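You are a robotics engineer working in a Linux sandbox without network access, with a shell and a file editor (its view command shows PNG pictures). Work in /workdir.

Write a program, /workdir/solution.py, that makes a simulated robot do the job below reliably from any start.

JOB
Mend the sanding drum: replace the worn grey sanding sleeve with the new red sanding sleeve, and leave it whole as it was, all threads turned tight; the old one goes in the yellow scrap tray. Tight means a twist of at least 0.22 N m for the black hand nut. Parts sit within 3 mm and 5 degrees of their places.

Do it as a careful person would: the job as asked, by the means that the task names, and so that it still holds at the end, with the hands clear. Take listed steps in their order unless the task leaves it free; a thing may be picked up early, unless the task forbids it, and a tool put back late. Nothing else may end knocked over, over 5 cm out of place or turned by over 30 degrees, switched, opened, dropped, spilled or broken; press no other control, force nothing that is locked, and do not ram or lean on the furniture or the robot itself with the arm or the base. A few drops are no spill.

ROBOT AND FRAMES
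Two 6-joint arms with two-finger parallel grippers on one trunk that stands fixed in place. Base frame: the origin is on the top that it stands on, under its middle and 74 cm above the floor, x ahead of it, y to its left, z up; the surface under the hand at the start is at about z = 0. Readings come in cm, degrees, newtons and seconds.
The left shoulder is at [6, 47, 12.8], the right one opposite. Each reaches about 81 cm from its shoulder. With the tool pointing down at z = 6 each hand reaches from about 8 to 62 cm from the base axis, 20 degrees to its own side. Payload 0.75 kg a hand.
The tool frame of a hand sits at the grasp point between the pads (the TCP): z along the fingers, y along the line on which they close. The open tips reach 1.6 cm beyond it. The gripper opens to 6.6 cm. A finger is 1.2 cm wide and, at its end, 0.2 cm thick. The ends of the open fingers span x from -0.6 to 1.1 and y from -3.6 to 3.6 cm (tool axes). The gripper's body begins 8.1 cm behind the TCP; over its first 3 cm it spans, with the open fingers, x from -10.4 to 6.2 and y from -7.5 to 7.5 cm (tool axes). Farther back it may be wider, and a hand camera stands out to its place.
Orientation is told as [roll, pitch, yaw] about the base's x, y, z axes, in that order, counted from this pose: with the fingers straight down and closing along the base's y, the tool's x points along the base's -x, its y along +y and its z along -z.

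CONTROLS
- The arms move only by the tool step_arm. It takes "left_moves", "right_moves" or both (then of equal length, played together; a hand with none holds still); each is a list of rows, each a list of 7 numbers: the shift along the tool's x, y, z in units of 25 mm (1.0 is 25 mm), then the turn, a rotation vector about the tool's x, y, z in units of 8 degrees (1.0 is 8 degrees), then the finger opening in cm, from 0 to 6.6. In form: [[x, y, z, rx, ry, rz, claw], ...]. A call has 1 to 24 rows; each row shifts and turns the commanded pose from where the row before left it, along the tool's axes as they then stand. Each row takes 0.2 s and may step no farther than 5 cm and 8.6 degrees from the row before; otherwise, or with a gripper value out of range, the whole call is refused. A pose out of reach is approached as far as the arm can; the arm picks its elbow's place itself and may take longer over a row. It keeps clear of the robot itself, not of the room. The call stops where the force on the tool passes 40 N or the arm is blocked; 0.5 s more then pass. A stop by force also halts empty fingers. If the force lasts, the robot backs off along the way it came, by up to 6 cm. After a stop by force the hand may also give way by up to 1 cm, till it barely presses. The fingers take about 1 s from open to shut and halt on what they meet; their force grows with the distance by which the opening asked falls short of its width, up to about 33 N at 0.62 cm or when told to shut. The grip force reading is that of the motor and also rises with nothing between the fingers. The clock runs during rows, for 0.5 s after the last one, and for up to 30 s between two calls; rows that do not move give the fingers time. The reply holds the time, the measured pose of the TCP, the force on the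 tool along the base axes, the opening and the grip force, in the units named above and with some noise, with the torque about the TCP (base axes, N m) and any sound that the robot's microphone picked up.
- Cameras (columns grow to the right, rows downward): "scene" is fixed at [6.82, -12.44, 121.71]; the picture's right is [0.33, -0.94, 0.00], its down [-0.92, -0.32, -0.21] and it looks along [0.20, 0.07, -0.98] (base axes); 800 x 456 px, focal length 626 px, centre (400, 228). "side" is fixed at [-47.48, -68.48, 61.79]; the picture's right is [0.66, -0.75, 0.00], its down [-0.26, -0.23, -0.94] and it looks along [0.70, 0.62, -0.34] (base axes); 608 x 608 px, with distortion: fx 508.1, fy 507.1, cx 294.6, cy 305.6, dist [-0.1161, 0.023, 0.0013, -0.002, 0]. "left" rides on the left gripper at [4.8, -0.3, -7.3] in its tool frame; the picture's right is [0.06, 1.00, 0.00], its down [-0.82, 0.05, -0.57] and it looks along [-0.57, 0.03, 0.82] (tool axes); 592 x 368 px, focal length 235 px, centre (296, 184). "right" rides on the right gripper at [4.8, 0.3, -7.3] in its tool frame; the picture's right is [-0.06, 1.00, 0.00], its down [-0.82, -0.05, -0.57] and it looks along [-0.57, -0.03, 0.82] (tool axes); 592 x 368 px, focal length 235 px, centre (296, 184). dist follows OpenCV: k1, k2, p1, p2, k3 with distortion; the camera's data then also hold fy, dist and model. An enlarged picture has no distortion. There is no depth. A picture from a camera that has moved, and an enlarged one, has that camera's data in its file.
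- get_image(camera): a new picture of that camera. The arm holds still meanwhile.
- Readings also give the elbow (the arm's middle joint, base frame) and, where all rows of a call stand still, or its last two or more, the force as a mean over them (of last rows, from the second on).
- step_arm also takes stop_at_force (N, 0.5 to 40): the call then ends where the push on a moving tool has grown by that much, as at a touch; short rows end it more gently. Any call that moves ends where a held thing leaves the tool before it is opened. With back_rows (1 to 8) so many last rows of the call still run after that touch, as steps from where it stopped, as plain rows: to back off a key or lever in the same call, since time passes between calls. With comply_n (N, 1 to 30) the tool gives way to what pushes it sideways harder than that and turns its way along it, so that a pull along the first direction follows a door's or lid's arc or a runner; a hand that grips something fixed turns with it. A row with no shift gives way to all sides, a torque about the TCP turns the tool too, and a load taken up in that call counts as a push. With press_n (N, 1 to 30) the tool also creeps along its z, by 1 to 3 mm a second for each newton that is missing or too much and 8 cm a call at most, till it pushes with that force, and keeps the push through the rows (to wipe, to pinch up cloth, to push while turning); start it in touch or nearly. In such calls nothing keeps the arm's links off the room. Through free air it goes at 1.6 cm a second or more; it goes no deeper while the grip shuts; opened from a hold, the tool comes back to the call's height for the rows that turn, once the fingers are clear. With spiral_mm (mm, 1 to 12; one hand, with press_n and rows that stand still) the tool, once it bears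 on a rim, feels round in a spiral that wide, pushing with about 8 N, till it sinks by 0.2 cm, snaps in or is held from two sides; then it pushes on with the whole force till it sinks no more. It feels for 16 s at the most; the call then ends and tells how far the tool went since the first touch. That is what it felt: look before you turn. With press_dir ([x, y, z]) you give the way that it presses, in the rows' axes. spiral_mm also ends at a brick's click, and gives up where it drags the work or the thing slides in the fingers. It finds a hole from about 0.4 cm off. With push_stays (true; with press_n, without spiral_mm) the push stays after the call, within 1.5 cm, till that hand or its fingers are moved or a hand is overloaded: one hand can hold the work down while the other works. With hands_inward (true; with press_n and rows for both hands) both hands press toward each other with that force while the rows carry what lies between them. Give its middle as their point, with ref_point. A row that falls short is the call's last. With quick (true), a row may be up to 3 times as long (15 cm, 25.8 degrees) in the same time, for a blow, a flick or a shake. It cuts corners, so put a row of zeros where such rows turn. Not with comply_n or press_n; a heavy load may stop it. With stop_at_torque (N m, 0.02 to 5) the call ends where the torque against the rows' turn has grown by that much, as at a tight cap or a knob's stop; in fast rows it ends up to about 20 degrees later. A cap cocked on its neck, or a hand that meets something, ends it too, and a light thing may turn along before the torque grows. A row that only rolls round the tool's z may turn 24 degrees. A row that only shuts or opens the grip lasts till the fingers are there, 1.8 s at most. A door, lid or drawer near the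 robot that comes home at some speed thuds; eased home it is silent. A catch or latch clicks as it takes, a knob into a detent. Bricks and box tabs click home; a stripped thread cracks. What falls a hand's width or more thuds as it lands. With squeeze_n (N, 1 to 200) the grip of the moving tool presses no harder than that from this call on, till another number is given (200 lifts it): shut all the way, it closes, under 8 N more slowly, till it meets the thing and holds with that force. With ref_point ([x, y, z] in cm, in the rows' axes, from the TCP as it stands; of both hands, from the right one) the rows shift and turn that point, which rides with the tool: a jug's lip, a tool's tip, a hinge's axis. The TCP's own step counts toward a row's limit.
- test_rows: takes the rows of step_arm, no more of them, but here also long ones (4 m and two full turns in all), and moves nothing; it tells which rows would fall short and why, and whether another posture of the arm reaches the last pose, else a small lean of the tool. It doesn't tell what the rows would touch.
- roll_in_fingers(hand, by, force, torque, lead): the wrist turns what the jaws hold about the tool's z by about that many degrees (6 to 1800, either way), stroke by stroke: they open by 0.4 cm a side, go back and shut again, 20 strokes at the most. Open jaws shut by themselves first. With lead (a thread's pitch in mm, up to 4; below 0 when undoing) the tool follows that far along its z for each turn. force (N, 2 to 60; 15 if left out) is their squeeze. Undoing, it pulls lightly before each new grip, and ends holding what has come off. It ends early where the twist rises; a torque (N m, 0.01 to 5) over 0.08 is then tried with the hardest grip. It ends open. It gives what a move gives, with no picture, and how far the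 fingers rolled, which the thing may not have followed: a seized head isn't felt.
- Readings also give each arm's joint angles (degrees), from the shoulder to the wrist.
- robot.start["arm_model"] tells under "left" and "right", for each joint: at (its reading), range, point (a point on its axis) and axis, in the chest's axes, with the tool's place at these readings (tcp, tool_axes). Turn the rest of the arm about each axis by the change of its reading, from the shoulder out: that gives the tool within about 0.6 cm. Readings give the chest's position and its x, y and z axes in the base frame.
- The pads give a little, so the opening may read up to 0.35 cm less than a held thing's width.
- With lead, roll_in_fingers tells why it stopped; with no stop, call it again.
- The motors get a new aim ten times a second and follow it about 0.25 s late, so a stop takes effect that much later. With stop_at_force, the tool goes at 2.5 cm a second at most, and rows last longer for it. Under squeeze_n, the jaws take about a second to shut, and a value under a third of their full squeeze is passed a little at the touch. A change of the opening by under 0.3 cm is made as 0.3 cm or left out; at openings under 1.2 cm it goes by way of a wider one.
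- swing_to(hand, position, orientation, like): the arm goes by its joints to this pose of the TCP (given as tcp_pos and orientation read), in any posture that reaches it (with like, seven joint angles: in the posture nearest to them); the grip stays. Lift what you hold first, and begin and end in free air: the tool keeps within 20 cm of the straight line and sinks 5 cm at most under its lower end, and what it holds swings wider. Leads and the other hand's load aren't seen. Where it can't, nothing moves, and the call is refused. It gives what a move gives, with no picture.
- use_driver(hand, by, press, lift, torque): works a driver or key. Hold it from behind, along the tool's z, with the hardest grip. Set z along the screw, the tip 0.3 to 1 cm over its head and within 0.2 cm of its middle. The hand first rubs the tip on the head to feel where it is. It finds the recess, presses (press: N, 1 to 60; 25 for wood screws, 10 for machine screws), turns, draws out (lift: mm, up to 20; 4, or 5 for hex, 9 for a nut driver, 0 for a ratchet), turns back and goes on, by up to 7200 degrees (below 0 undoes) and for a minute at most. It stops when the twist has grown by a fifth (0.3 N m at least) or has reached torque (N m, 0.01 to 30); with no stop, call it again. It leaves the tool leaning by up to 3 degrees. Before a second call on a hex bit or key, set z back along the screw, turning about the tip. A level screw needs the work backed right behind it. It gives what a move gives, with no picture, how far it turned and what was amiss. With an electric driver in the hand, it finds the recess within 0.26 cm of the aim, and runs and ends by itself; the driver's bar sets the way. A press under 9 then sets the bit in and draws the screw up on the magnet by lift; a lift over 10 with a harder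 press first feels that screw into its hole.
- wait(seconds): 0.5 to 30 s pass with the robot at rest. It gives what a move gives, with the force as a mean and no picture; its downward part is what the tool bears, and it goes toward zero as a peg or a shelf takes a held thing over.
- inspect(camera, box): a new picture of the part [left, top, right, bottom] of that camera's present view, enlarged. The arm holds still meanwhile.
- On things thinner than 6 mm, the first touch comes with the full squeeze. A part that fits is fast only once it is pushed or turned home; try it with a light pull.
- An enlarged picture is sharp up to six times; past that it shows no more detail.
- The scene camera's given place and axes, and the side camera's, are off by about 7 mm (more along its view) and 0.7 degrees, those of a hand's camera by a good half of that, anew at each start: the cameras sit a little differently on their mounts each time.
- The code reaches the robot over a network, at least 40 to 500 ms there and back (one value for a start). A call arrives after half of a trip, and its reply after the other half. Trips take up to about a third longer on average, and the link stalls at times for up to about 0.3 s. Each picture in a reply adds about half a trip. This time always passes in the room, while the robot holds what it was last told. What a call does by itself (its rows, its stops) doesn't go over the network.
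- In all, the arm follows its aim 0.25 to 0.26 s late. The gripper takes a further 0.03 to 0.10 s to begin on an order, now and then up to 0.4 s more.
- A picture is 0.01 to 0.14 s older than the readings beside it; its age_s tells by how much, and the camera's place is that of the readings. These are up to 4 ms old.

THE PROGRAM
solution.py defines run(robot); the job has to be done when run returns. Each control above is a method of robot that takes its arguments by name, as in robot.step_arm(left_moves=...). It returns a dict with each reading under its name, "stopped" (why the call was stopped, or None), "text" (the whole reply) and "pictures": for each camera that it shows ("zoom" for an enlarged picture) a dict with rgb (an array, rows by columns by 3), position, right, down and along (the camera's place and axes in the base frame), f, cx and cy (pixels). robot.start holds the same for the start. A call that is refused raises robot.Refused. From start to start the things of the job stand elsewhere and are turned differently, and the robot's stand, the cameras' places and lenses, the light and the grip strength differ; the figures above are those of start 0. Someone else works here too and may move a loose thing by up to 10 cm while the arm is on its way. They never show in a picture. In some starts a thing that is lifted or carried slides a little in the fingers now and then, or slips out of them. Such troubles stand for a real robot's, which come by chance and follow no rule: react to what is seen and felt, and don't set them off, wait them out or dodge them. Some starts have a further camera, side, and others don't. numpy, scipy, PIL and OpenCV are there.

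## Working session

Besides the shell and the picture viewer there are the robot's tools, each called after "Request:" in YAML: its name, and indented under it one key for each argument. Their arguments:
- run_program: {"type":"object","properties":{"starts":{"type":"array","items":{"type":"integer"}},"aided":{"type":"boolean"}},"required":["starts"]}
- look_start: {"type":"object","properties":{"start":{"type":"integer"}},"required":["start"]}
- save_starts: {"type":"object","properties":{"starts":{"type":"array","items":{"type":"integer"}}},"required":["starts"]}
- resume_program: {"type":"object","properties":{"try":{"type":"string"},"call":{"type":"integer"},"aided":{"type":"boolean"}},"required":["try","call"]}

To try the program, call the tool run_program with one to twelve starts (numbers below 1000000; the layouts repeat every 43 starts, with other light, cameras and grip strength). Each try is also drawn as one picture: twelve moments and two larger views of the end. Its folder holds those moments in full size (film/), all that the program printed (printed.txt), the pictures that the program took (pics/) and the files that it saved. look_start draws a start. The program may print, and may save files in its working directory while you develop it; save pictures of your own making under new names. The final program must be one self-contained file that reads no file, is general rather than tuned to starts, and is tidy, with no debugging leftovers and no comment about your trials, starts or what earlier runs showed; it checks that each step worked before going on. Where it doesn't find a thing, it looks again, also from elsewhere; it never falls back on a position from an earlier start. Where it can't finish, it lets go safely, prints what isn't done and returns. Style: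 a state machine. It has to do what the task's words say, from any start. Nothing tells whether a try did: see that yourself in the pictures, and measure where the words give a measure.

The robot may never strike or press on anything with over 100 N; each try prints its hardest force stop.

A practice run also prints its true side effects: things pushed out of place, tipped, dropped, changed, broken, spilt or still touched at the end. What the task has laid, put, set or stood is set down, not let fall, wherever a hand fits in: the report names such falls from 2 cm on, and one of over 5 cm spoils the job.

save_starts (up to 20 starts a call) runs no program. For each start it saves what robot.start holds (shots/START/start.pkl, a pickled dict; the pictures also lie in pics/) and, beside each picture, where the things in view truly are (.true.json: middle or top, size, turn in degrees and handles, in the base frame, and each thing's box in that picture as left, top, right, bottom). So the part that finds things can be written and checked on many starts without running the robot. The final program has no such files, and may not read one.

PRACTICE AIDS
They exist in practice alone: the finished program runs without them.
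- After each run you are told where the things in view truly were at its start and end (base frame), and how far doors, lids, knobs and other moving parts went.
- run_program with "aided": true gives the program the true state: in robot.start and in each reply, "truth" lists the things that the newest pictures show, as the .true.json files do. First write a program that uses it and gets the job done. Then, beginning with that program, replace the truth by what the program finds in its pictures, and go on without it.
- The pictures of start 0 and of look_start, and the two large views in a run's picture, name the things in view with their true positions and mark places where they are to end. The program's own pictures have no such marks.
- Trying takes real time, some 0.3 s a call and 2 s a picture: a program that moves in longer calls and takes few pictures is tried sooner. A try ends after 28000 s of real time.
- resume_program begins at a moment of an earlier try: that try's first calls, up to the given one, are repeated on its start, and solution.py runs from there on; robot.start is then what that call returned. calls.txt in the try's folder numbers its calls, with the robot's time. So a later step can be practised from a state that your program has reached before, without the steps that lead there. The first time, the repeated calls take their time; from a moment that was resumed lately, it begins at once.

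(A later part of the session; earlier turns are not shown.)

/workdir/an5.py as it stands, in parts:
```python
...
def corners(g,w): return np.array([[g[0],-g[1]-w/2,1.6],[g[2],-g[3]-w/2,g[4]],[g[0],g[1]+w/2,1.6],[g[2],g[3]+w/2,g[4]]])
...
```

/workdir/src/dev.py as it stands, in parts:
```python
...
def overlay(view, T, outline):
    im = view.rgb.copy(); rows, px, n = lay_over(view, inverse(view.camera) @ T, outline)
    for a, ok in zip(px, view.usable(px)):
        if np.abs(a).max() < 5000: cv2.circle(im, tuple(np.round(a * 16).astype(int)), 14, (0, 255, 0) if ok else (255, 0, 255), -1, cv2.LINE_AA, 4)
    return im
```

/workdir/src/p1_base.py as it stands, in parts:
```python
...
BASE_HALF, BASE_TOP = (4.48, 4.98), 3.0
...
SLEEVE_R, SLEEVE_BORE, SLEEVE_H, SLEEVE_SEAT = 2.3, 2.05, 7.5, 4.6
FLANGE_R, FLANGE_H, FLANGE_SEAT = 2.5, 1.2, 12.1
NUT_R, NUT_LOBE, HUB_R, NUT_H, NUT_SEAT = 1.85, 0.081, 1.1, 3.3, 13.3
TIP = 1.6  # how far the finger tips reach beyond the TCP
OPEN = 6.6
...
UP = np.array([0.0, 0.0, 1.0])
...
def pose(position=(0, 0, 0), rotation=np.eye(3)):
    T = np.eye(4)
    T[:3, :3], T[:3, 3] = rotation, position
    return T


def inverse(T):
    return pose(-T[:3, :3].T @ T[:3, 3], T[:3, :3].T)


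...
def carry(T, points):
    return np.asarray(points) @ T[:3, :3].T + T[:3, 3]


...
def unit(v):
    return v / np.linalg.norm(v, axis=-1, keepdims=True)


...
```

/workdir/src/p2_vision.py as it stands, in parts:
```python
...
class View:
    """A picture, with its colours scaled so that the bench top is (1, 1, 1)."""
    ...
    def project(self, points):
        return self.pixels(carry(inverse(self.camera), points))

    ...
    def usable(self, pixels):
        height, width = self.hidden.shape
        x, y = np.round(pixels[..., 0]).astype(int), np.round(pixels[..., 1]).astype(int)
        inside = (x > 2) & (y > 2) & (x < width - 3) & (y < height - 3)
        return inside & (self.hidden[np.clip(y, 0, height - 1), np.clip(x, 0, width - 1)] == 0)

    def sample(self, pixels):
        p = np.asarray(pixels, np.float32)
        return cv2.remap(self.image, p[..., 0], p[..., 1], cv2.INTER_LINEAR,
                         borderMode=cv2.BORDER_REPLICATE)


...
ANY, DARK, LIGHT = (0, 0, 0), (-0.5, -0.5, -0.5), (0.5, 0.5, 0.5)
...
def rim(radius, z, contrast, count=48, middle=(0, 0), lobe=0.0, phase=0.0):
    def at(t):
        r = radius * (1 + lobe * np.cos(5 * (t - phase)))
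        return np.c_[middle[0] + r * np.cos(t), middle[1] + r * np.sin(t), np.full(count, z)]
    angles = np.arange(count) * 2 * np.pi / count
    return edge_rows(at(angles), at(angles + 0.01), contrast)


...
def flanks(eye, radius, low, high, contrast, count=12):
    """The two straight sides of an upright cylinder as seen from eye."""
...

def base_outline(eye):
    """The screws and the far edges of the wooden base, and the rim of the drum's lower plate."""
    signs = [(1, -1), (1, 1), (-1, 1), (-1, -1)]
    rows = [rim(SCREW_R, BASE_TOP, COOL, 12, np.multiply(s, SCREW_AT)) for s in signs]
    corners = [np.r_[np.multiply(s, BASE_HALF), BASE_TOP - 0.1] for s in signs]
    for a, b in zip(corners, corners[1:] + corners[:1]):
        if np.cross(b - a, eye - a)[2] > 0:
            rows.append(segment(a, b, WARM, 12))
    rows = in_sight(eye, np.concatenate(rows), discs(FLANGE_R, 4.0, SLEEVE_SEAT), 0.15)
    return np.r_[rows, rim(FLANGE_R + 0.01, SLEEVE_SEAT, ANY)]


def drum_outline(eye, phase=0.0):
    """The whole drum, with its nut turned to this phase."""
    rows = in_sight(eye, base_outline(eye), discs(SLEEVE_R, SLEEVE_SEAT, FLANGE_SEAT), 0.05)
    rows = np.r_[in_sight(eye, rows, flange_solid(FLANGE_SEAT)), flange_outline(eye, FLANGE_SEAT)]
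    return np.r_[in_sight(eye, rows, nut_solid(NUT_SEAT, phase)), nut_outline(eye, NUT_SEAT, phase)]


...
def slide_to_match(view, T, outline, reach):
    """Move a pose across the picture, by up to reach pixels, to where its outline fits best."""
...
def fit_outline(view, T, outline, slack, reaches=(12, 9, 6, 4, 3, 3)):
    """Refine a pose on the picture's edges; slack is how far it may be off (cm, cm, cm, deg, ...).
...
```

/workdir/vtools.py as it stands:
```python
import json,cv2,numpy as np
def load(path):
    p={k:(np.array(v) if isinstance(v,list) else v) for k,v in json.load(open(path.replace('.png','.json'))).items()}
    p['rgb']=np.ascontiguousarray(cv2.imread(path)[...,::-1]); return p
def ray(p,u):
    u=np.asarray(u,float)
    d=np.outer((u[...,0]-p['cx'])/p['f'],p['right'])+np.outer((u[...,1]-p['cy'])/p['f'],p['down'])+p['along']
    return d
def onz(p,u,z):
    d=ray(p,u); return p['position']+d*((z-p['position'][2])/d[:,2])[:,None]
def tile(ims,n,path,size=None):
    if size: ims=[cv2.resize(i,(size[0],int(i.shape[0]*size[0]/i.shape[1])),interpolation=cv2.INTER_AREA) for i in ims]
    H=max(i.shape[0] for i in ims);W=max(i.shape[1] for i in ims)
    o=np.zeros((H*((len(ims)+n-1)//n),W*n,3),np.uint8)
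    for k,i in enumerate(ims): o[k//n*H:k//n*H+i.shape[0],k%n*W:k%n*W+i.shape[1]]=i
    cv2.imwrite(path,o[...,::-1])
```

```bash
cd /workdir && python3 -c "
from vtools import *
import glob
fs=sorted(glob.glob('runs/010_start1/pics/*_zoom.png'))[8:]
ims=[]
for f in fs:
    im=load(f)['rgb']; cv2.putText(im,f[-12:-9],(5,30),0,1,(255,0,0),2); print(f[-12:],im.shape,end='; '); ims.append(im)
tile(ims,4,'viz/a.png',(420,))
"
```

```text
087_zoom.png (368, 592, 3); 107_zoom.png (608, 608, 3); 109_zoom.png (368, 592, 3); 118_zoom.png (368, 592, 3); 128_zoom.png (608, 608, 3); 138_zoom.png (368, 592, 3); 139_zoom.png (608, 608, 3); 146_zoom.png (368, 592, 3); 159_zoom.png (608, 608, 3); 161_zoom.png (368, 592, 3); 168_zoom.png (368, 592, 3); 181_zoom.png (608, 608, 3); 183_zoom.png (608, 608, 3); 184_zoom.png (368, 592, 3); 227_zoom.png (608, 608, 3); 230_zoom.png (368, 592, 3); 
```

View /workdir/viz/a.png

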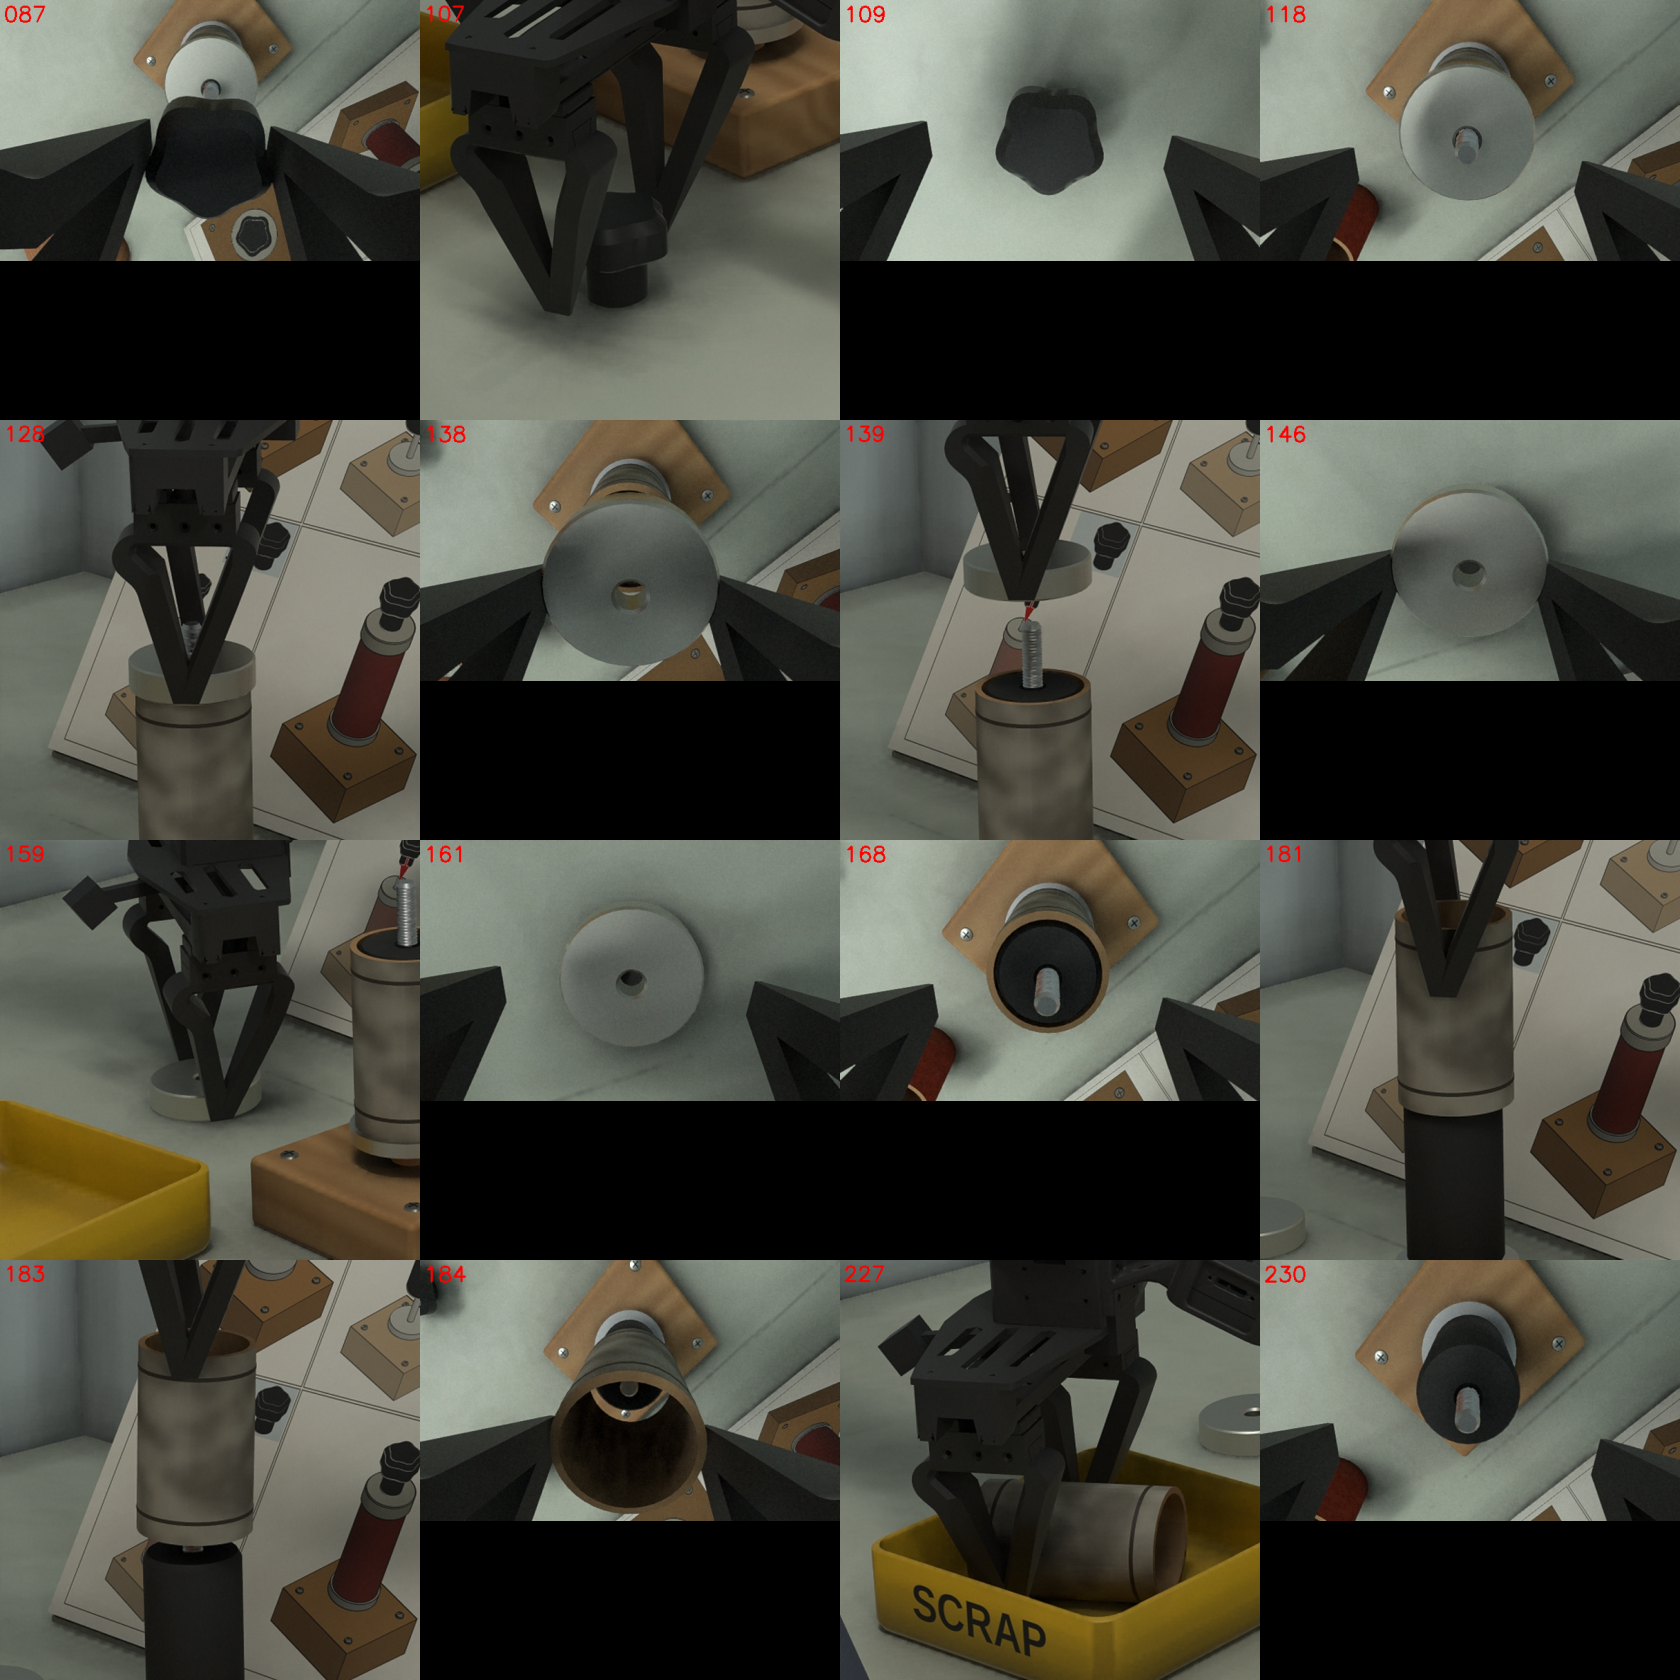

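```bash
cd /workdir
ls shots/0 shots/0/pics 2>/dev/null | head -30; python3 -c "
import json
for t in json.load(open([f for f in __import__('glob').glob('shots/0/**/*scene.true.json',recursive=True)][0])): print(t)
" | cut -c1-330; cat summ.py | head -30
```

```text
shots/0:
pics
start.pkl

shots/0/pics:
000_left.json
000_left.png
000_left.true.json
000_right.json
000_right.png
000_right.true.json
000_scene.json
000_scene.png
000_scene.true.json
000_side.json
000_side.png
000_side.true.json
time_s
things
import json,pickle,glob,os
for s in range(43):
    if not os.path.exists(f'shots/{s}'): continue
    d=pickle.load(open(f'shots/{s}/start.pkl','rb'))
    th={}
    for f in glob.glob(f'shots/{s}/pics/*.true.json'):
        for t in json.load(open(f))['things']:
            if 'centre' in t: th[(t['name'],tuple(t['centre']))]=t
    print('==',s,list(d['pictures']),d['left_tcp_pos'],d['right_tcp_pos'],d['pictures']['scene']['position'],d['pictures']['scene']['f'], d['chest position'])
    print('   ','; '.join(f"{k[0]} {t['centre']} y{t['yaw']:.0f}"+(f" {t['size']}" if ('sleeve' in k[0] or 'nut' in k[0] or 'flange' in k[0]) else '') for k,t in sorted(th.items())))
```

```bash
cd /workdir && cat > lib.py <<'E'
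import glob,json,pickle
src=''.join(open(f).read() for f in sorted(glob.glob('/workdir/src/p[0-9]*.py'))+['/workdir/src/dev.py'])
exec(compile(src,'all','exec'))
from vtools import load,tile
def shot(s):
    d=pickle.load(open(f'/workdir/shots/{s}/start.pkl','rb')); th={}
    for f in glob.glob(f'/workdir/shots/{s}/pics/*.true.json'):
        for t in json.load(open(f))['things']:
            if 'centre' in t: th[t['name']]=t
    return d,th
def named(th,n):
    for k,t in th.items():
        if n in k: return t
E
python3 -c "
from lib import *
ims=[]
for s in range(0,40,2):
    d,th=shot(s); v=View(d['pictures']['scene'])
    xs,ys=np.meshgrid(np.linspace(62,2,300),np.linspace(52,-22,370),indexing='ij')
    im=v.sample(v.project(np.stack([xs,ys,0*xs+2],-1)))
    im=(np.clip(im*190,0,255)).astype(np.uint8); cv2.putText(im,str(s),(5,25),0,.8,(255,0,0),2); ims.append(im)
tile(ims,5,'viz/a.png')
d,th=shot(0)
for t in th.values(): print(t)
" | cut -c1-260
```

```text
{'name': 'new red sanding sleeve', 'centre': [17.5, 0.0, 3.8], 'size': [4.6, 4.6, 7.5], 'yaw': -136.0, 'tilt': 0, 'foot_top_z': [0.0, 7.5]}
{'name': 'aluminium drum flange', 'centre': [30.8, 14.7, 12.7], 'size': [5.0, 4.8, 1.2], 'yaw': -90.0, 'tilt': 0, 'foot_top_z': [12.1, 13.3], 'box': [131, 84, 182, 132]}
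{'name': 'black hand nut', 'centre': [30.8, 14.7, 15.0], 'size': [4.0, 4.0, 3.3], 'yaw': -90.0, 'tilt': 0, 'foot_top_z': [13.3, 16.6], 'box': [116, 95, 164, 135]}
{'name': 'worn grey sanding sleeve', 'centre': [30.8, 14.7, 8.4], 'size': [4.6, 4.6, 7.5], 'yaw': -90.0, 'tilt': 0, 'foot_top_z': [4.6, 12.1], 'box': [156, 75, 203, 120]}
{'name': 'leaflet', 'centre': [54.2, -44.8, 13.3], 'size': [42.0, 19.3, 26.5], 'yaw': -90.0, 'tilt': 0, 'foot_top_z': [0.0, 26.5], 'box': [0, 162, 32, 197]}
{'name': 'yellow scrap tray', 'centre': [15.1, 21.4, 1.8], 'size': [13.0, 13.0, 3.5], 'yaw': -85.0, 'tilt': 0, 'foot_top_z': [0.0, 3.5], 'box': [175, 0, 285, 19]}
{'name': 'cork backing block', 'centre': [21.8, -21.8, 1.5], 'size': [4.0, 4.0, 3.0], 'yaw': -90.0, 'tilt': 0, 'foot_top_z': [0.0, 3.1]}
{'name': 'turned cherry bowl', 'centre': [34.8, -16.3, 2.8], 'size': [14.0, 14.0, 5.5], 'yaw': -90.0, 'tilt': 0, 'foot_top_z': [0.0, 5.5], 'box': [0, 64, 67, 149]}
```

View /workdir/viz/a.png

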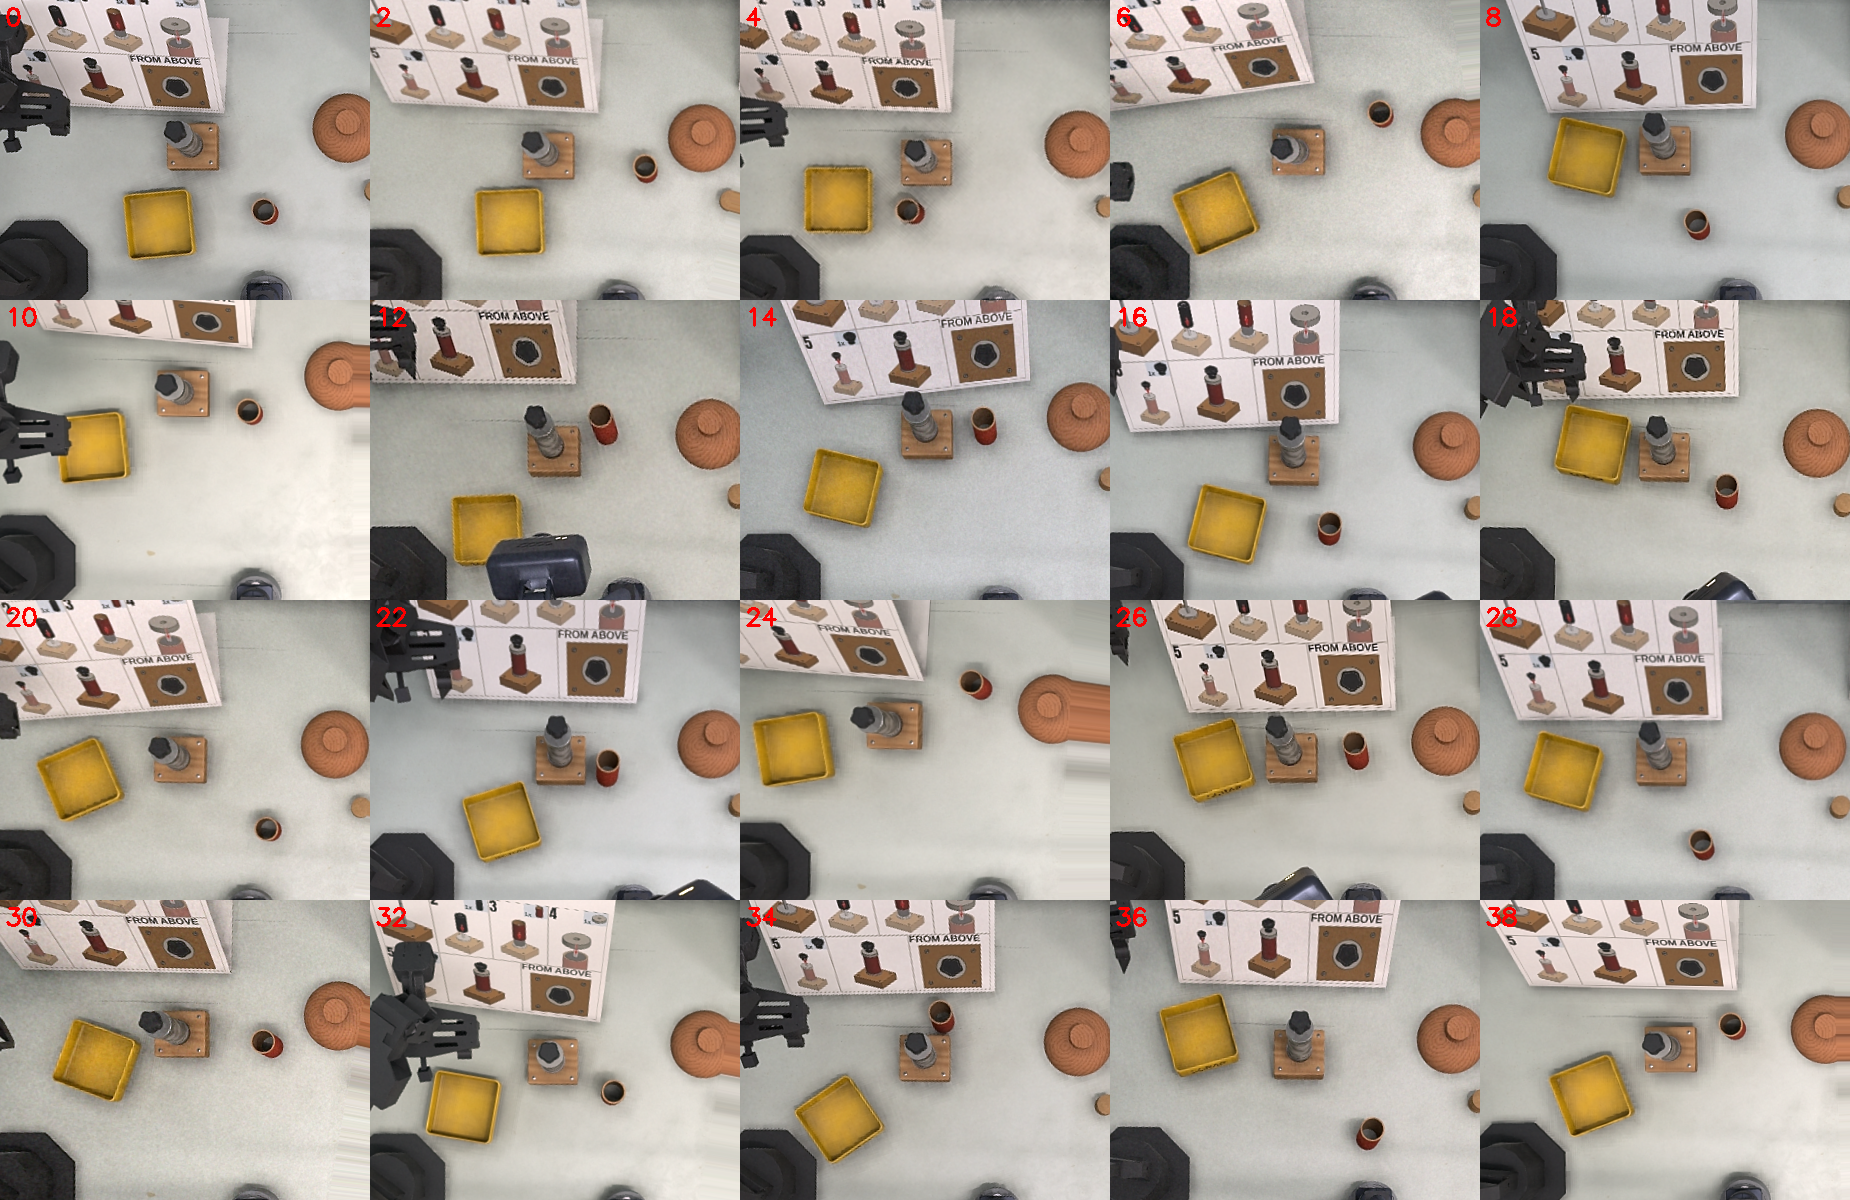

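```bash
cd /workdir && cat > an6.py <<'E'
from lib import *
def hs(c):
    R,G,B=np.moveaxis(np.log(c+.02),-1,0); return np.stack([R-G,G-B,np.log(c.mean(-1)+.02)],-1)
out={}
for s in range(40):
    d,th=shot(s)
    for cam in ('scene','left'):
        p=d['pictures'][cam]; v=View(p)
        if cam=='left': continue
        # align on drum by brute force: wood
        D=np.array(named(th,'nut')['centre'])*[1,1,0]; Rr=np.array(named(th,'red')['centre'])*[1,1,0]; Tr=np.array(named(th,'tray')['centre'])*[1,1,0]
        T=slide_to_match(v,pose(D),lambda e:drum_outline(e,np.pi),30); off=v.project(T[:3,3]+UP*5)-v.project(D+UP*5)
        S=lambda P:v.sample((v.project(np.array(P,float))+off)[None])[0]
        e=unit((v.camera[:3,3]-Rr)*[1,1,0])
        out.setdefault('wood',[]).append(np.median(hs(S([D+[-3.5,y,3] for y in (-2,-1,0,1,2)]+[D+[x,-4,3] for x in (-2,-1,0,1,2)])),0))
        out.setdefault('nut',[]).append(np.median(hs(S([D+[x,y,16.6] for x in (-.5,.5) for y in (-.5,.5)])),0))
        out.setdefault('red',[]).append(np.median(hs(S([Rr+2.3*e+UP*z for z in (3,3.5,4)])),0))
        out.setdefault('tray',[]).append(np.median(hs(S([Tr+[x,y,.4] for x in (-3,0,3) for y in (-3,0,3)])),0))
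        b=named(th,'bowl'); out.setdefault('bowl',[]).append(np.median(hs(S([np.array(b['centre'])+[x,4,1] for x in (-1,0,1)])),0))
for k,v in out.items(): print(k,np.percentile(v,[0,10,50,90,100],axis=0).T.round(2).tolist())
E
python3 an6.py
```

```text
Traceback (most recent call last):
  File "/workdir/an6.py", line 19, in <module>
    b=named(th,'bowl'); out.setdefault('bowl',[]).append(np.median(hs(S([np.array(b['centre'])+[x,4,1] for x in (-1,0,1)])),0))
                                                                                  ~^^^^^^^^^^
TypeError: 'NoneType' object is not subscriptable
```

```bash
cd /workdir && sed -i "s/b=named(th,'bowl'); out/b=named(th,'bowl')\n        if b: out/" an6.py && python3 an6.py; python3 -c "
from lib import *
import collections
c=collections.Counter()
for s in range(40):
    d,th=shot(s); c.update(th.keys())
print(c)
d=pickle.load(open('runs/010_start1/log.pkl','rb'))
print(d[-2][2]['text'][:1500])
"
```

```text
wood [[0.28, 0.28, 0.3, 0.31, 0.32], [0.29, 0.3, 0.32, 0.36, 0.37], [-0.51, -0.49, -0.45, -0.4, -0.31]]
nut [[-0.05, -0.03, -0.01, 0.02, 0.06], [-0.07, -0.07, -0.04, -0.01, 0.07], [-1.31, -1.27, -1.2, -1.12, -0.89]]
red [[0.1, 0.81, 0.92, 0.99, 1.02], [0.05, 0.2, 0.27, 0.35, 0.42], [-1.33, -1.17, -1.06, -0.91, -0.08]]
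tray [[0.24, 0.24, 0.26, 0.27, 0.28], [0.88, 0.9, 0.96, 1.05, 1.15], [-0.44, -0.4, -0.35, -0.29, -0.25]]
bowl [[0.39, 0.39, 0.42, 0.43, 0.46], [0.27, 0.3, 0.34, 0.37, 0.43], [-0.62, -0.59, -0.53, -0.48, -0.44]]
Counter({'new red sanding sleeve': 40, 'aluminium drum flange': 40, 'black hand nut': 40, 'worn grey sanding sleeve': 40, 'leaflet': 40, 'yellow scrap tray': 40, 'cork backing block': 39, 'turned cherry bowl': 29})
t: 319.1
left_tcp_pos: [35.82, 15.0, 19.14]
left_orientation: [-3.5, 0.9, -44.4]
left_ft_force: [1.0, -1.6, 4.4]
left_moment: [0.13, 0.21, -0.02]
left_grip_width: 6.59
left_gripper_force: 0.0
left_joint angles: [45.4, 16.1, 0.0, 75.6, 3.5, 89.1, 0.9]
left_elbow: [15.91, 37.0, 40.0]
right_tcp_pos: [30.05, -47.01, 32.59]
right_orientation: [0.0, 0.6, -0.1]
right_ft_force: [0.3, -0.1, 0.2]
right_moment: [-0.01, -0.02, 0.0]
right_grip_width: 6.59
right_gripper_force: 0.0
right_joint angles: [0.1, -19.2, 0.0, 90.7, 0.0, 109.1, 0.1]
right_elbow: [1.8, -47.01, 43.1]
left joints allow a turn about the tool's z of: [170.0, -170.0]
chest position: [0.01, 0.01, 12.79]
chest axes: [[1.0, 0.0, 0.0], [0.0, 1.0, 0.0], [0.0, 0.0, 1.0]]
```

```bash
cd /workdir && cat > src/p25_search.py <<'E'
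# ---------------------------------------------------------------- finding things on the bench

CELL = 0.2
GRID = np.stack(np.meshgrid(np.arange(0, 62, CELL), np.arange(-22, 56, CELL), indexing="ij"), -1)

# Colours as log(red / green), log(green / blue) and log(brightness), with their spreads.
COLOURS = {"wood": ((0.30, 0.33, -0.5), (0.11, 0.15, 0.5)),
           "yellow": ((0.27, 1.20, -0.5), (0.20, 0.65, 1.0)),
           "red": ((1.00, 0.30, -1.2), (0.45, 0.45, 1.0)),
           "card": ((0.40, 0.45, -1.1), (0.30, 0.35, 0.9)),
           "grey": ((0.08, 0.08, -0.7), (0.12, 0.14, 0.45)),
           "black": ((0.00, -0.03, -1.9), (0.30, 0.35, 1.05)),
           "bench": ((0.00, 0.00, -0.1), (0.10, 0.12, 0.45))}


def likeness(colours, name):
    """From 0 to 1, how much scaled colours look like the named one."""
    logs = np.log(np.maximum(colours, 0) + 0.02)
    traits = np.stack([logs[..., 0] - logs[..., 1], logs[..., 1] - logs[..., 2],
                       np.log(np.maximum(colours.mean(-1), 0) + 0.02)], -1)
    middle, spread = COLOURS[name]
    return (1 / (1 + np.sum(((traits - middle) / spread) ** 2, -1) ** 3)).astype(np.float32)


def from_above(view, z):
    """The picture's colours on the grid laid at the height z, and which cells it shows."""
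    inside = carry(inverse(view.camera), np.dstack([GRID, np.full(GRID.shape[:2], z)]))
    pixels = np.clip(view.pixels(inside), -10, 5000)
    blur = 0.35 * CELL * view.f / max(view.camera[2, 3] - z, 5)
    return view.sample(pixels, blur), (view.usable(pixels) & (inside[..., 2] > 1)).astype(np.float32)


def ring_mean(layer, shown, inner, outer, corners=None):
    """Round every cell, the layer's mean in a ring; a square one if its yaw is given as corners.
    What is not shown counts for little, as zero."""
    n = int(1.5 * outer / CELL)
    x, y = np.mgrid[-n:n + 1, -n:n + 1] * CELL
    if corners is None:
        size = np.hypot(x, y)
    else:
        c, s = np.cos(corners), np.sin(corners)
        size = np.maximum(np.abs(c * x + s * y), np.abs(c * y - s * x))
    kernel = ((size >= inner) & (size < outer)).astype(np.float32)
    total, weight = [cv2.filter2D(a, -1, kernel / kernel.sum(), borderType=cv2.BORDER_CONSTANT)
                     for a in (layer * shown, shown)]
    return total / (0.25 + 0.75 * weight)


def blob_score(view, z, names, radius, clear):
    """High where a patch of these colours ends within the radius clear."""
    colours, shown = from_above(view, z)
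    layer = np.max([likeness(colours, name) for name in names], 0)
    return ring_mean(layer, shown, 0, radius) - ring_mean(layer, shown, clear, clear + 1.2)


def drum_score(view):
    colours, shown = from_above(view, BASE_TOP)
    wood = likeness(colours, "wood")
    base = ring_mean(wood, shown, 3.0, 4.4, 0) - ring_mean(wood, shown, 5.4, 6.6, 0)
    return np.sqrt(np.maximum(base, 0) * np.maximum(blob_score(view, 16, ["black"], 1.5, 3), 0))


def tray_score(view):
    colours, shown = from_above(view, 2.5)
    yellow = likeness(colours, "yellow")
    return np.max([ring_mean(2 * yellow - 1, shown, 0, TRAY_HALF, yaw)
                   - ring_mean(yellow, shown, TRAY_HALF + 0.5, TRAY_HALF + 2, yaw)
                   for yaw in np.radians(np.arange(0, 90, 10))], 0)


def red_score(view):
    return (blob_score(view, 3.5, ["red", "card"], 2.3, 5) + 2 * blob_score(view, 3, ["red"], 2.8, 5)) / 2


def grey_score(view):
    return blob_score(view, 3.0, ["grey", "card"], 2.3, 5)


def nut_score(view):
    return blob_score(view, 2.2, ["black"], 1.6, 3)


def flange_score(view):
    """High where faint edges run all round a colourless disc of the flange's size."""
    colours, shown = from_above(view, FLANGE_H)
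    logs = cv2.GaussianBlur(np.log(colours + 0.05), (0, 0), 0.8)
    dx, dy = cv2.Sobel(logs, -1, 0, 1) / 8, cv2.Sobel(logs, -1, 1, 0) / 8
    size = np.sum(dx * dx + dy * dy, -1) + 0.012 ** 2
    shown = cv2.erode(shown, np.ones((5, 5)))
    n = int(FLANGE_R / CELL) + 3
    x, y = np.mgrid[-n:n + 1, -n:n + 1] * CELL
    ring = np.exp(-((np.hypot(x, y) - FLANGE_R) / 0.15) ** 2)
    twice = 2 * np.arctan2(y, x)
    score = sum(cv2.filter2D(np.sum(part, -1) / size * shown, -1, ring * wave(twice) / ring.sum())
                for part, wave in ((dx * dx - dy * dy, np.cos), (2 * dx * dy, np.sin)))
    plain = np.maximum(likeness(colours, "bench"), likeness(colours, "grey"))
    return score * ring_mean(plain, shown, 0.8, 2.0)


def peaks(score, least, count=4):
    """The places of the highest scores over least, best first, as (score, place)."""
    score, found = score.copy(), []
    while len(found) < count and score.max() > least:
        best = np.unravel_index(np.argmax(score), score.shape)
        found.append((score[best], np.r_[GRID[best], 0]))
        score[np.linalg.norm(GRID - GRID[best], axis=-1) < 4] = -1
    return found


E
python3 - <<'E'
import re
p='/workdir/src/p2_vision.py'; s=open(p).read()
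s=s.replace('''    def sample(self, pixels):
        p = np.asarray(pixels, np.float32)
        return cv2.remap(self.image, p[..., 0], p[..., 1], cv2.INTER_LINEAR,
                         borderMode=cv2.BORDER_REPLICATE)
''','''    def sample(self, pixels, blur=0.0):
        p = np.asarray(pixels, np.float32)
        image = cv2.GaussianBlur(self.image, (0, 0), blur) if blur else self.image
        return cv2.remap(image, p[..., 0], p[..., 1], cv2.INTER_LINEAR, borderMode=cv2.BORDER_REPLICATE)
''')
open(p,'w').write(s)
p='/workdir/src/p1_base.py'; s=open(p).read()
s=s.replace("TIP = 1.6","TRAY_HALF, TRAY_RIM, TRAY_FLOOR = 6.5, 3.5, 0.4\nTIP = 1.6")
open(p,'w').write(s)
E
mv src/p2_vision.py src/p20_vision.py
cat > t_scene.py <<'E'
from lib import *
import time
for s in range(40):
    d,th=shot(s); v=View(d['pictures']['scene']); o=f'{s:2d}'
    t=time.time()
    for n,fn in (('nut',drum_score),('tray',tray_score),('red',red_score)):
        P=np.array(named(th,n)['centre'])*[1,1,0]; pk=peaks(fn(v),-1,3)
        o+=f' | {n} '+' '.join(f'{a:.2f}@{np.linalg.norm(b-P):4.1f}' for a,b in pk)
    print(o,round(time.time()-t,2))
E
python3 t_scene.py
```

```text
 0 | nut 0.75@ 2.2 0.29@ 9.0 0.19@14.1 | tray 0.71@ 2.5 0.09@ 6.0 0.03@ 2.9 | red 0.62@41.7 0.44@49.2 0.36@35.0 0.35
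 1 | nut 0.77@ 1.7 0.34@12.4 0.23@ 6.8 | tray 0.78@ 1.4 0.12@ 5.3 0.08@ 3.6 | red 0.90@ 2.2 0.47@25.5 0.36@21.1 0.34
 2 | nut 0.74@ 1.3 0.18@48.7 0.17@20.2 | tray 0.81@ 1.5 0.14@ 2.5 0.09@ 4.4 | red 0.53@39.3 0.38@57.9 0.37@43.2 0.35
 3 | nut 0.77@ 0.1 0.36@43.3 0.23@ 9.2 | tray 0.81@ 0.4 0.15@ 3.9 0.08@ 4.3 | red 0.51@ 0.3 0.47@36.2 0.42@56.2 0.33
 4 | nut 0.74@ 1.4 0.20@11.7 0.18@22.3 | tray 0.82@ 1.1 0.12@ 4.4 0.08@ 5.1 | red 0.56@28.3 0.41@45.8 0.37@25.4 0.34
 5 | nut 0.77@ 2.5 0.35@ 9.2 0.26@40.5 | tray 0.82@ 2.4 0.16@ 4.1 0.09@ 5.2 | red 0.85@ 2.9 0.52@31.4 0.48@50.7 0.32
 6 | nut 0.73@ 1.1 0.28@16.6 0.19@25.9 | tray 0.80@ 0.7 0.17@ 4.5 0.09@ 4.7 | red 0.49@38.8 0.41@57.6 0.36@13.1 0.35
 7 | nut 0.76@ 1.4 0.33@41.5 0.27@12.9 | tray 0.83@ 1.7 0.15@ 5.6 0.13@ 3.5 | red 0.62@ 1.3 0.45@32.8 0.40@53.1 0.32
 8 | nut 0.77@ 0.9 0.29@13.6 0.20@37.5 | tray 0.83@ 1.0 0.14@ 3.7 0.11@ 3.2 | red 0.50@30.9 0.44@ 0.6 0.39@48.7 0.32
 9 | nut 0.79@ 1.0 0.39@ 8.8 0.21@ 6.4 | tray 0.70@ 0.8 0.17@ 4.8 0.14@ 4.2 | red 0.59@38.8 0.40@ 1.1 0.36@39.6 0.32
10 | nut 0.72@ 2.6 0.26@15.7 0.22@20.7 | tray 0.70@ 2.8 0.10@ 5.0 0.07@ 1.3 | red 0.52@32.6 0.35@19.8 0.35@19.5 0.35
11 | nut 0.79@ 0.8 0.35@ 9.1 0.22@ 6.0 | tray 0.83@ 0.6 0.18@ 3.7 0.11@ 4.5 | red 0.64@ 0.7 0.49@28.2 0.43@48.1 0.34
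12 | nut 0.79@ 0.7 0.33@13.5 0.21@20.9 | tray 0.49@ 1.1 0.13@ 4.9 0.05@ 4.9 | red 0.99@ 0.4 0.60@34.6 0.40@27.7 0.32
13 | nut 0.76@ 1.3 0.31@34.0 0.26@37.9 | tray 0.82@ 1.4 0.15@ 4.9 0.11@ 5.3 | red 0.50@30.6 0.46@49.0 0.35@41.8 0.35
14 | nut 0.78@ 1.0 0.38@14.6 0.20@10.5 | tray 0.79@ 0.8 0.15@ 4.6 0.10@ 4.7 | red 0.84@ 1.5 0.51@18.4 0.41@39.1 0.32
15 | nut 0.75@ 0.5 0.35@14.7 0.18@11.9 | tray 0.84@ 0.8 0.15@ 4.5 0.11@ 3.7 | red 0.43@36.2 0.35@ 0.7 0.31@36.0 0.33
16 | nut 0.78@ 1.2 0.44@ 4.8 0.24@ 6.2 | tray 0.82@ 1.1 0.11@ 5.1 0.11@ 3.6 | red 0.58@ 1.7 0.52@33.1 0.43@52.5 0.33
17 | nut 0.77@ 0.4 0.31@13.2 0.22@16.8 | tray 0.80@ 0.4 0.17@ 3.7 0.08@ 3.9 | red 0.54@ 0.1 0.52@35.1 0.40@54.3 0.33
18 | nut 0.79@ 0.6 0.40@12.3 0.28@35.7 | tray 0.77@ 0.4 0.10@ 3.7 0.09@ 4.3 | red 0.70@ 1.1 0.57@32.6 0.44@50.3 0.34
19 | nut 0.79@ 1.5 0.37@15.0 0.19@31.7 | tray 0.82@ 1.7 0.16@ 5.7 0.12@ 3.8 | red 0.71@ 1.6 0.57@26.4 0.41@44.5 0.34
20 | nut 0.77@ 1.2 0.38@42.1 0.15@20.6 | tray 0.76@ 1.2 0.12@ 2.8 0.07@ 4.2 | red 0.58@44.3 0.41@64.5 0.38@52.2 0.36
21 | nut 0.76@ 1.2 0.28@38.2 0.25@ 8.1 | tray 0.78@ 1.4 0.10@ 5.3 0.07@ 4.6 | red 0.60@ 1.3 0.51@37.5 0.42@56.2 0.35
22 | nut 0.79@ 1.4 0.38@12.3 0.23@ 6.4 | tray 0.75@ 1.1 0.13@ 5.0 0.03@ 4.8 | red 0.74@ 1.8 0.52@24.5 0.45@45.0 0.35
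23 | nut 0.77@ 1.2 0.31@19.9 0.20@17.4 | tray 0.75@ 1.2 0.12@ 5.2 0.07@ 3.7 | red 0.67@ 1.7 0.55@21.2 0.39@39.7 0.33
24 | nut 0.79@ 1.3 0.23@12.6 0.19@ 4.5 | tray 0.80@ 1.9 0.21@ 5.4 0.18@ 3.4 | red 0.66@ 1.0 0.48@38.6 0.37@27.6 0.32
25 | nut 0.77@ 0.4 0.37@16.8 0.23@ 5.8 | tray 0.77@ 0.6 0.13@ 4.3 0.05@ 4.7 | red 0.87@ 0.6 0.46@12.9 0.40@32.7 0.3
26 | nut 0.78@ 1.0 0.39@14.8 0.24@35.7 | tray 0.78@ 1.1 0.13@ 3.6 0.10@ 4.8 | red 0.89@ 1.2 0.57@21.9 0.51@32.4 0.3
27 | nut 0.74@ 1.1 0.40@ 7.5 0.19@13.7 | tray 0.83@ 0.8 0.16@ 3.4 0.10@ 4.7 | red 0.47@34.7 0.36@52.6 0.34@34.7 0.3
28 | nut 0.78@ 1.8 0.41@ 7.1 0.18@14.9 | tray 0.79@ 1.3 0.13@ 4.1 0.09@ 5.3 | red 0.51@35.7 0.44@ 1.6 0.40@54.7 0.31
29 | nut 0.77@ 0.8 0.36@44.5 0.30@ 9.0 | tray 0.79@ 1.0 0.11@ 4.1 0.10@ 3.1 | red 0.74@ 0.5 0.50@35.6 0.44@56.6 0.31
30 | nut 0.78@ 0.7 0.19@12.4 0.17@16.9 | tray 0.74@ 1.1 0.16@ 4.2 0.10@ 4.2 | red 0.62@39.0 0.61@ 1.0 0.37@30.9 0.31
31 | nut 0.79@ 2.1 0.37@13.9 0.26@34.6 | tray 0.81@ 2.5 0.12@ 5.7 0.11@ 3.4 | red 0.87@ 2.6 0.55@24.1 0.45@42.3 0.31
32 | nut 0.75@ 1.5 0.39@10.0 0.22@19.5 | tray 0.81@ 1.1 0.11@ 3.7 0.08@ 3.1 | red 0.52@32.7 0.36@24.9 0.33@18.2 0.35
33 | nut 0.78@ 1.1 0.36@16.5 0.20@18.5 | tray 0.83@ 1.0 0.15@ 3.5 0.12@ 4.6 | red 0.75@ 1.5 0.55@24.1 0.39@14.2 0.33
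34 | nut 0.75@ 0.8 0.26@13.0 0.21@19.6 | tray 0.73@ 0.6 0.09@ 3.5 0.06@ 4.2 | red 0.57@16.3 0.53@ 0.8 0.40@24.5 0.35
35 | nut 0.76@ 0.6 0.29@13.0 0.19@14.4 | tray 0.87@ 0.7 0.18@ 4.7 0.14@ 3.5 | red 0.65@ 0.6 0.45@24.7 0.39@43.7 0.33
36 | nut 0.78@ 0.4 0.37@15.0 0.24@ 5.2 | tray 0.75@ 0.4 0.14@ 4.1 0.07@ 4.1 | red 0.58@ 0.2 0.54@40.8 0.37@39.0 0.33
37 | nut 0.79@ 0.4 0.39@11.0 0.34@43.7 | tray 0.77@ 0.4 0.12@ 4.0 0.06@ 4.5 | red 0.87@ 0.7 0.54@32.9 0.43@52.4 0.33
38 | nut 0.73@ 1.8 0.30@17.2 0.21@20.7 | tray 0.80@ 1.8 0.13@ 5.6 0.08@ 2.7 | red 0.52@26.5 0.44@32.3 0.39@16.8 0.32
39 | nut 0.79@ 1.7 0.34@11.7 0.21@ 5.0 | tray 0.86@ 2.0 0.15@ 5.4 0.12@ 3.7 | red 0.65@ 1.8 0.48@30.0 0.33@19.9 0.33
```

```bash
cd /workdir && python3 - <<'E'
p='/workdir/src/p20_vision.py'; s=open(p).read()
s=s.replace('''def base_outline(eye):''','''def can_outline(eye, radius, low, high, bore):
    """The flanks and rims of a bored cylinder that are seen from eye."""
    rows = [flanks(eye, radius, low, high, ANY)]
    for z, end_seen in ((low, eye[2] < low), (high, eye[2] > high)):
        ring = rim(radius, z, ANY)
        facing = np.sum(ring[:, 0, :2] * (eye[:2] - ring[:, 0, :2]), 1) > 0
        rows.append(ring[facing | end_seen])
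    if eye[2] > high:
        rows.append(rim(bore, high, DARK if bore > 1 else ANY, 36 if bore > 1 else 12))
    return np.concatenate(rows)


def sleeve_outline(eye):
    return can_outline(eye, SLEEVE_R, 0.0, SLEEVE_H, SLEEVE_BORE)


def loose_flange_outline(eye):
    return can_outline(eye, FLANGE_R, 0.05, FLANGE_H - 0.03, FLANGE_BORE)


def base_outline(eye):''')
open(p,'w').write(s)
p='/workdir/src/p1_base.py'; s=open(p).read()
s=s.replace("FLANGE_R, FLANGE_H, FLANGE_SEAT = 2.5, 1.2, 12.1","FLANGE_R, FLANGE_BORE, FLANGE_H, FLANGE_SEAT = 2.5, 0.5, 1.2, 12.1")
open(p,'w').write(s)
E
cat > t_geo.py <<'E'
from lib import *
# radii from run 010 pictures: fit with outer radius fixed, then measure edge radii in the rim plane
def prof(v,T,z,r0,r1):
    rs=np.arange(r0,r1,.01); t=np.linspace(0,2*np.pi,90)
    P=np.stack([rs[:,None]*np.cos(t),rs[:,None]*np.sin(t),z+0*rs[:,None]*t],-1)
    c=v.sample(v.project(carry(T,P))); g=np.linalg.norm(gaussian_filter1d(c,1.5,axis=0,order=1),axis=-1)
    g=np.median(g,1); i=[k for k in range(1,len(g)-1) if g[k]>g[k-1] and g[k]>g[k+1] and g[k]>.25*g.max()]
    return [(round(rs[k],2),round(float(g[k]),3)) for k in i]
ims=[]
R='runs/010_start1/pics/'
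for n,P,ol,z,rr in [('168',[35.8,14.7,4.6],sleeve_outline,7.5,(1.5,2.6)),('184',[36,14.6,13],sleeve_outline,7.5,(1.5,2.6)),('118',[35.8,14.7,12.1],loose_flange_outline,1.2,(.2,2.8)),('138',[35.8,14.9,16.2],loose_flange_outline,1.2,(.2,2.8)),('161',[38.5,32,0],loose_flange_outline,1.2,(.2,2.8)),('230',[35.8,14.7,4.6],lambda e:can_outline(e,2.0,0,7.5,.4),7.5,(.2,2.6))]:
    v=View(load(R+n+'_zoom.png')); T=slide_to_match(v,pose(P),ol,150); T=slide_to_match(v,T,ol,30)
    T,sh=fit_outline(v,T,ol,[1,1,1,4,4,.1],(20,16,12,9,6,4,3,3)); print(n,round(sh,2),prof(v,T,z,*rr)); ims.append(overlay(v,T,ol))
tile(ims,3,'viz/a.png')
E
python3 t_geo.py
```

```text
168 0.8 [(np.float64(2.04), 0.157), (np.float64(2.31), 0.09)]
184 0.88 [(np.float64(2.05), 0.08), (np.float64(2.31), 0.067)]
118 0.67 [(np.float64(0.48), 0.03), (np.float64(0.51), 0.041), (np.float64(0.58), 0.023), (np.float64(2.49), 0.076), (np.float64(2.54), 0.021), (np.float64(2.57), 0.021)]
138 0.68 [(np.float64(0.51), 0.039), (np.float64(2.49), 0.081)]
161 0.68 [(np.float64(0.4), 0.018), (np.float64(0.45), 0.011), (np.float64(0.53), 0.025), (np.float64(0.59), 0.014), (np.float64(2.44), 0.012), (np.float64(2.5), 0.036), (np.float64(2.57), 0.009), (np.float64(2.59), 0.01)]
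230 0.56 [(np.float64(0.38), 0.053), (np.float64(2.0), 0.128)]
```

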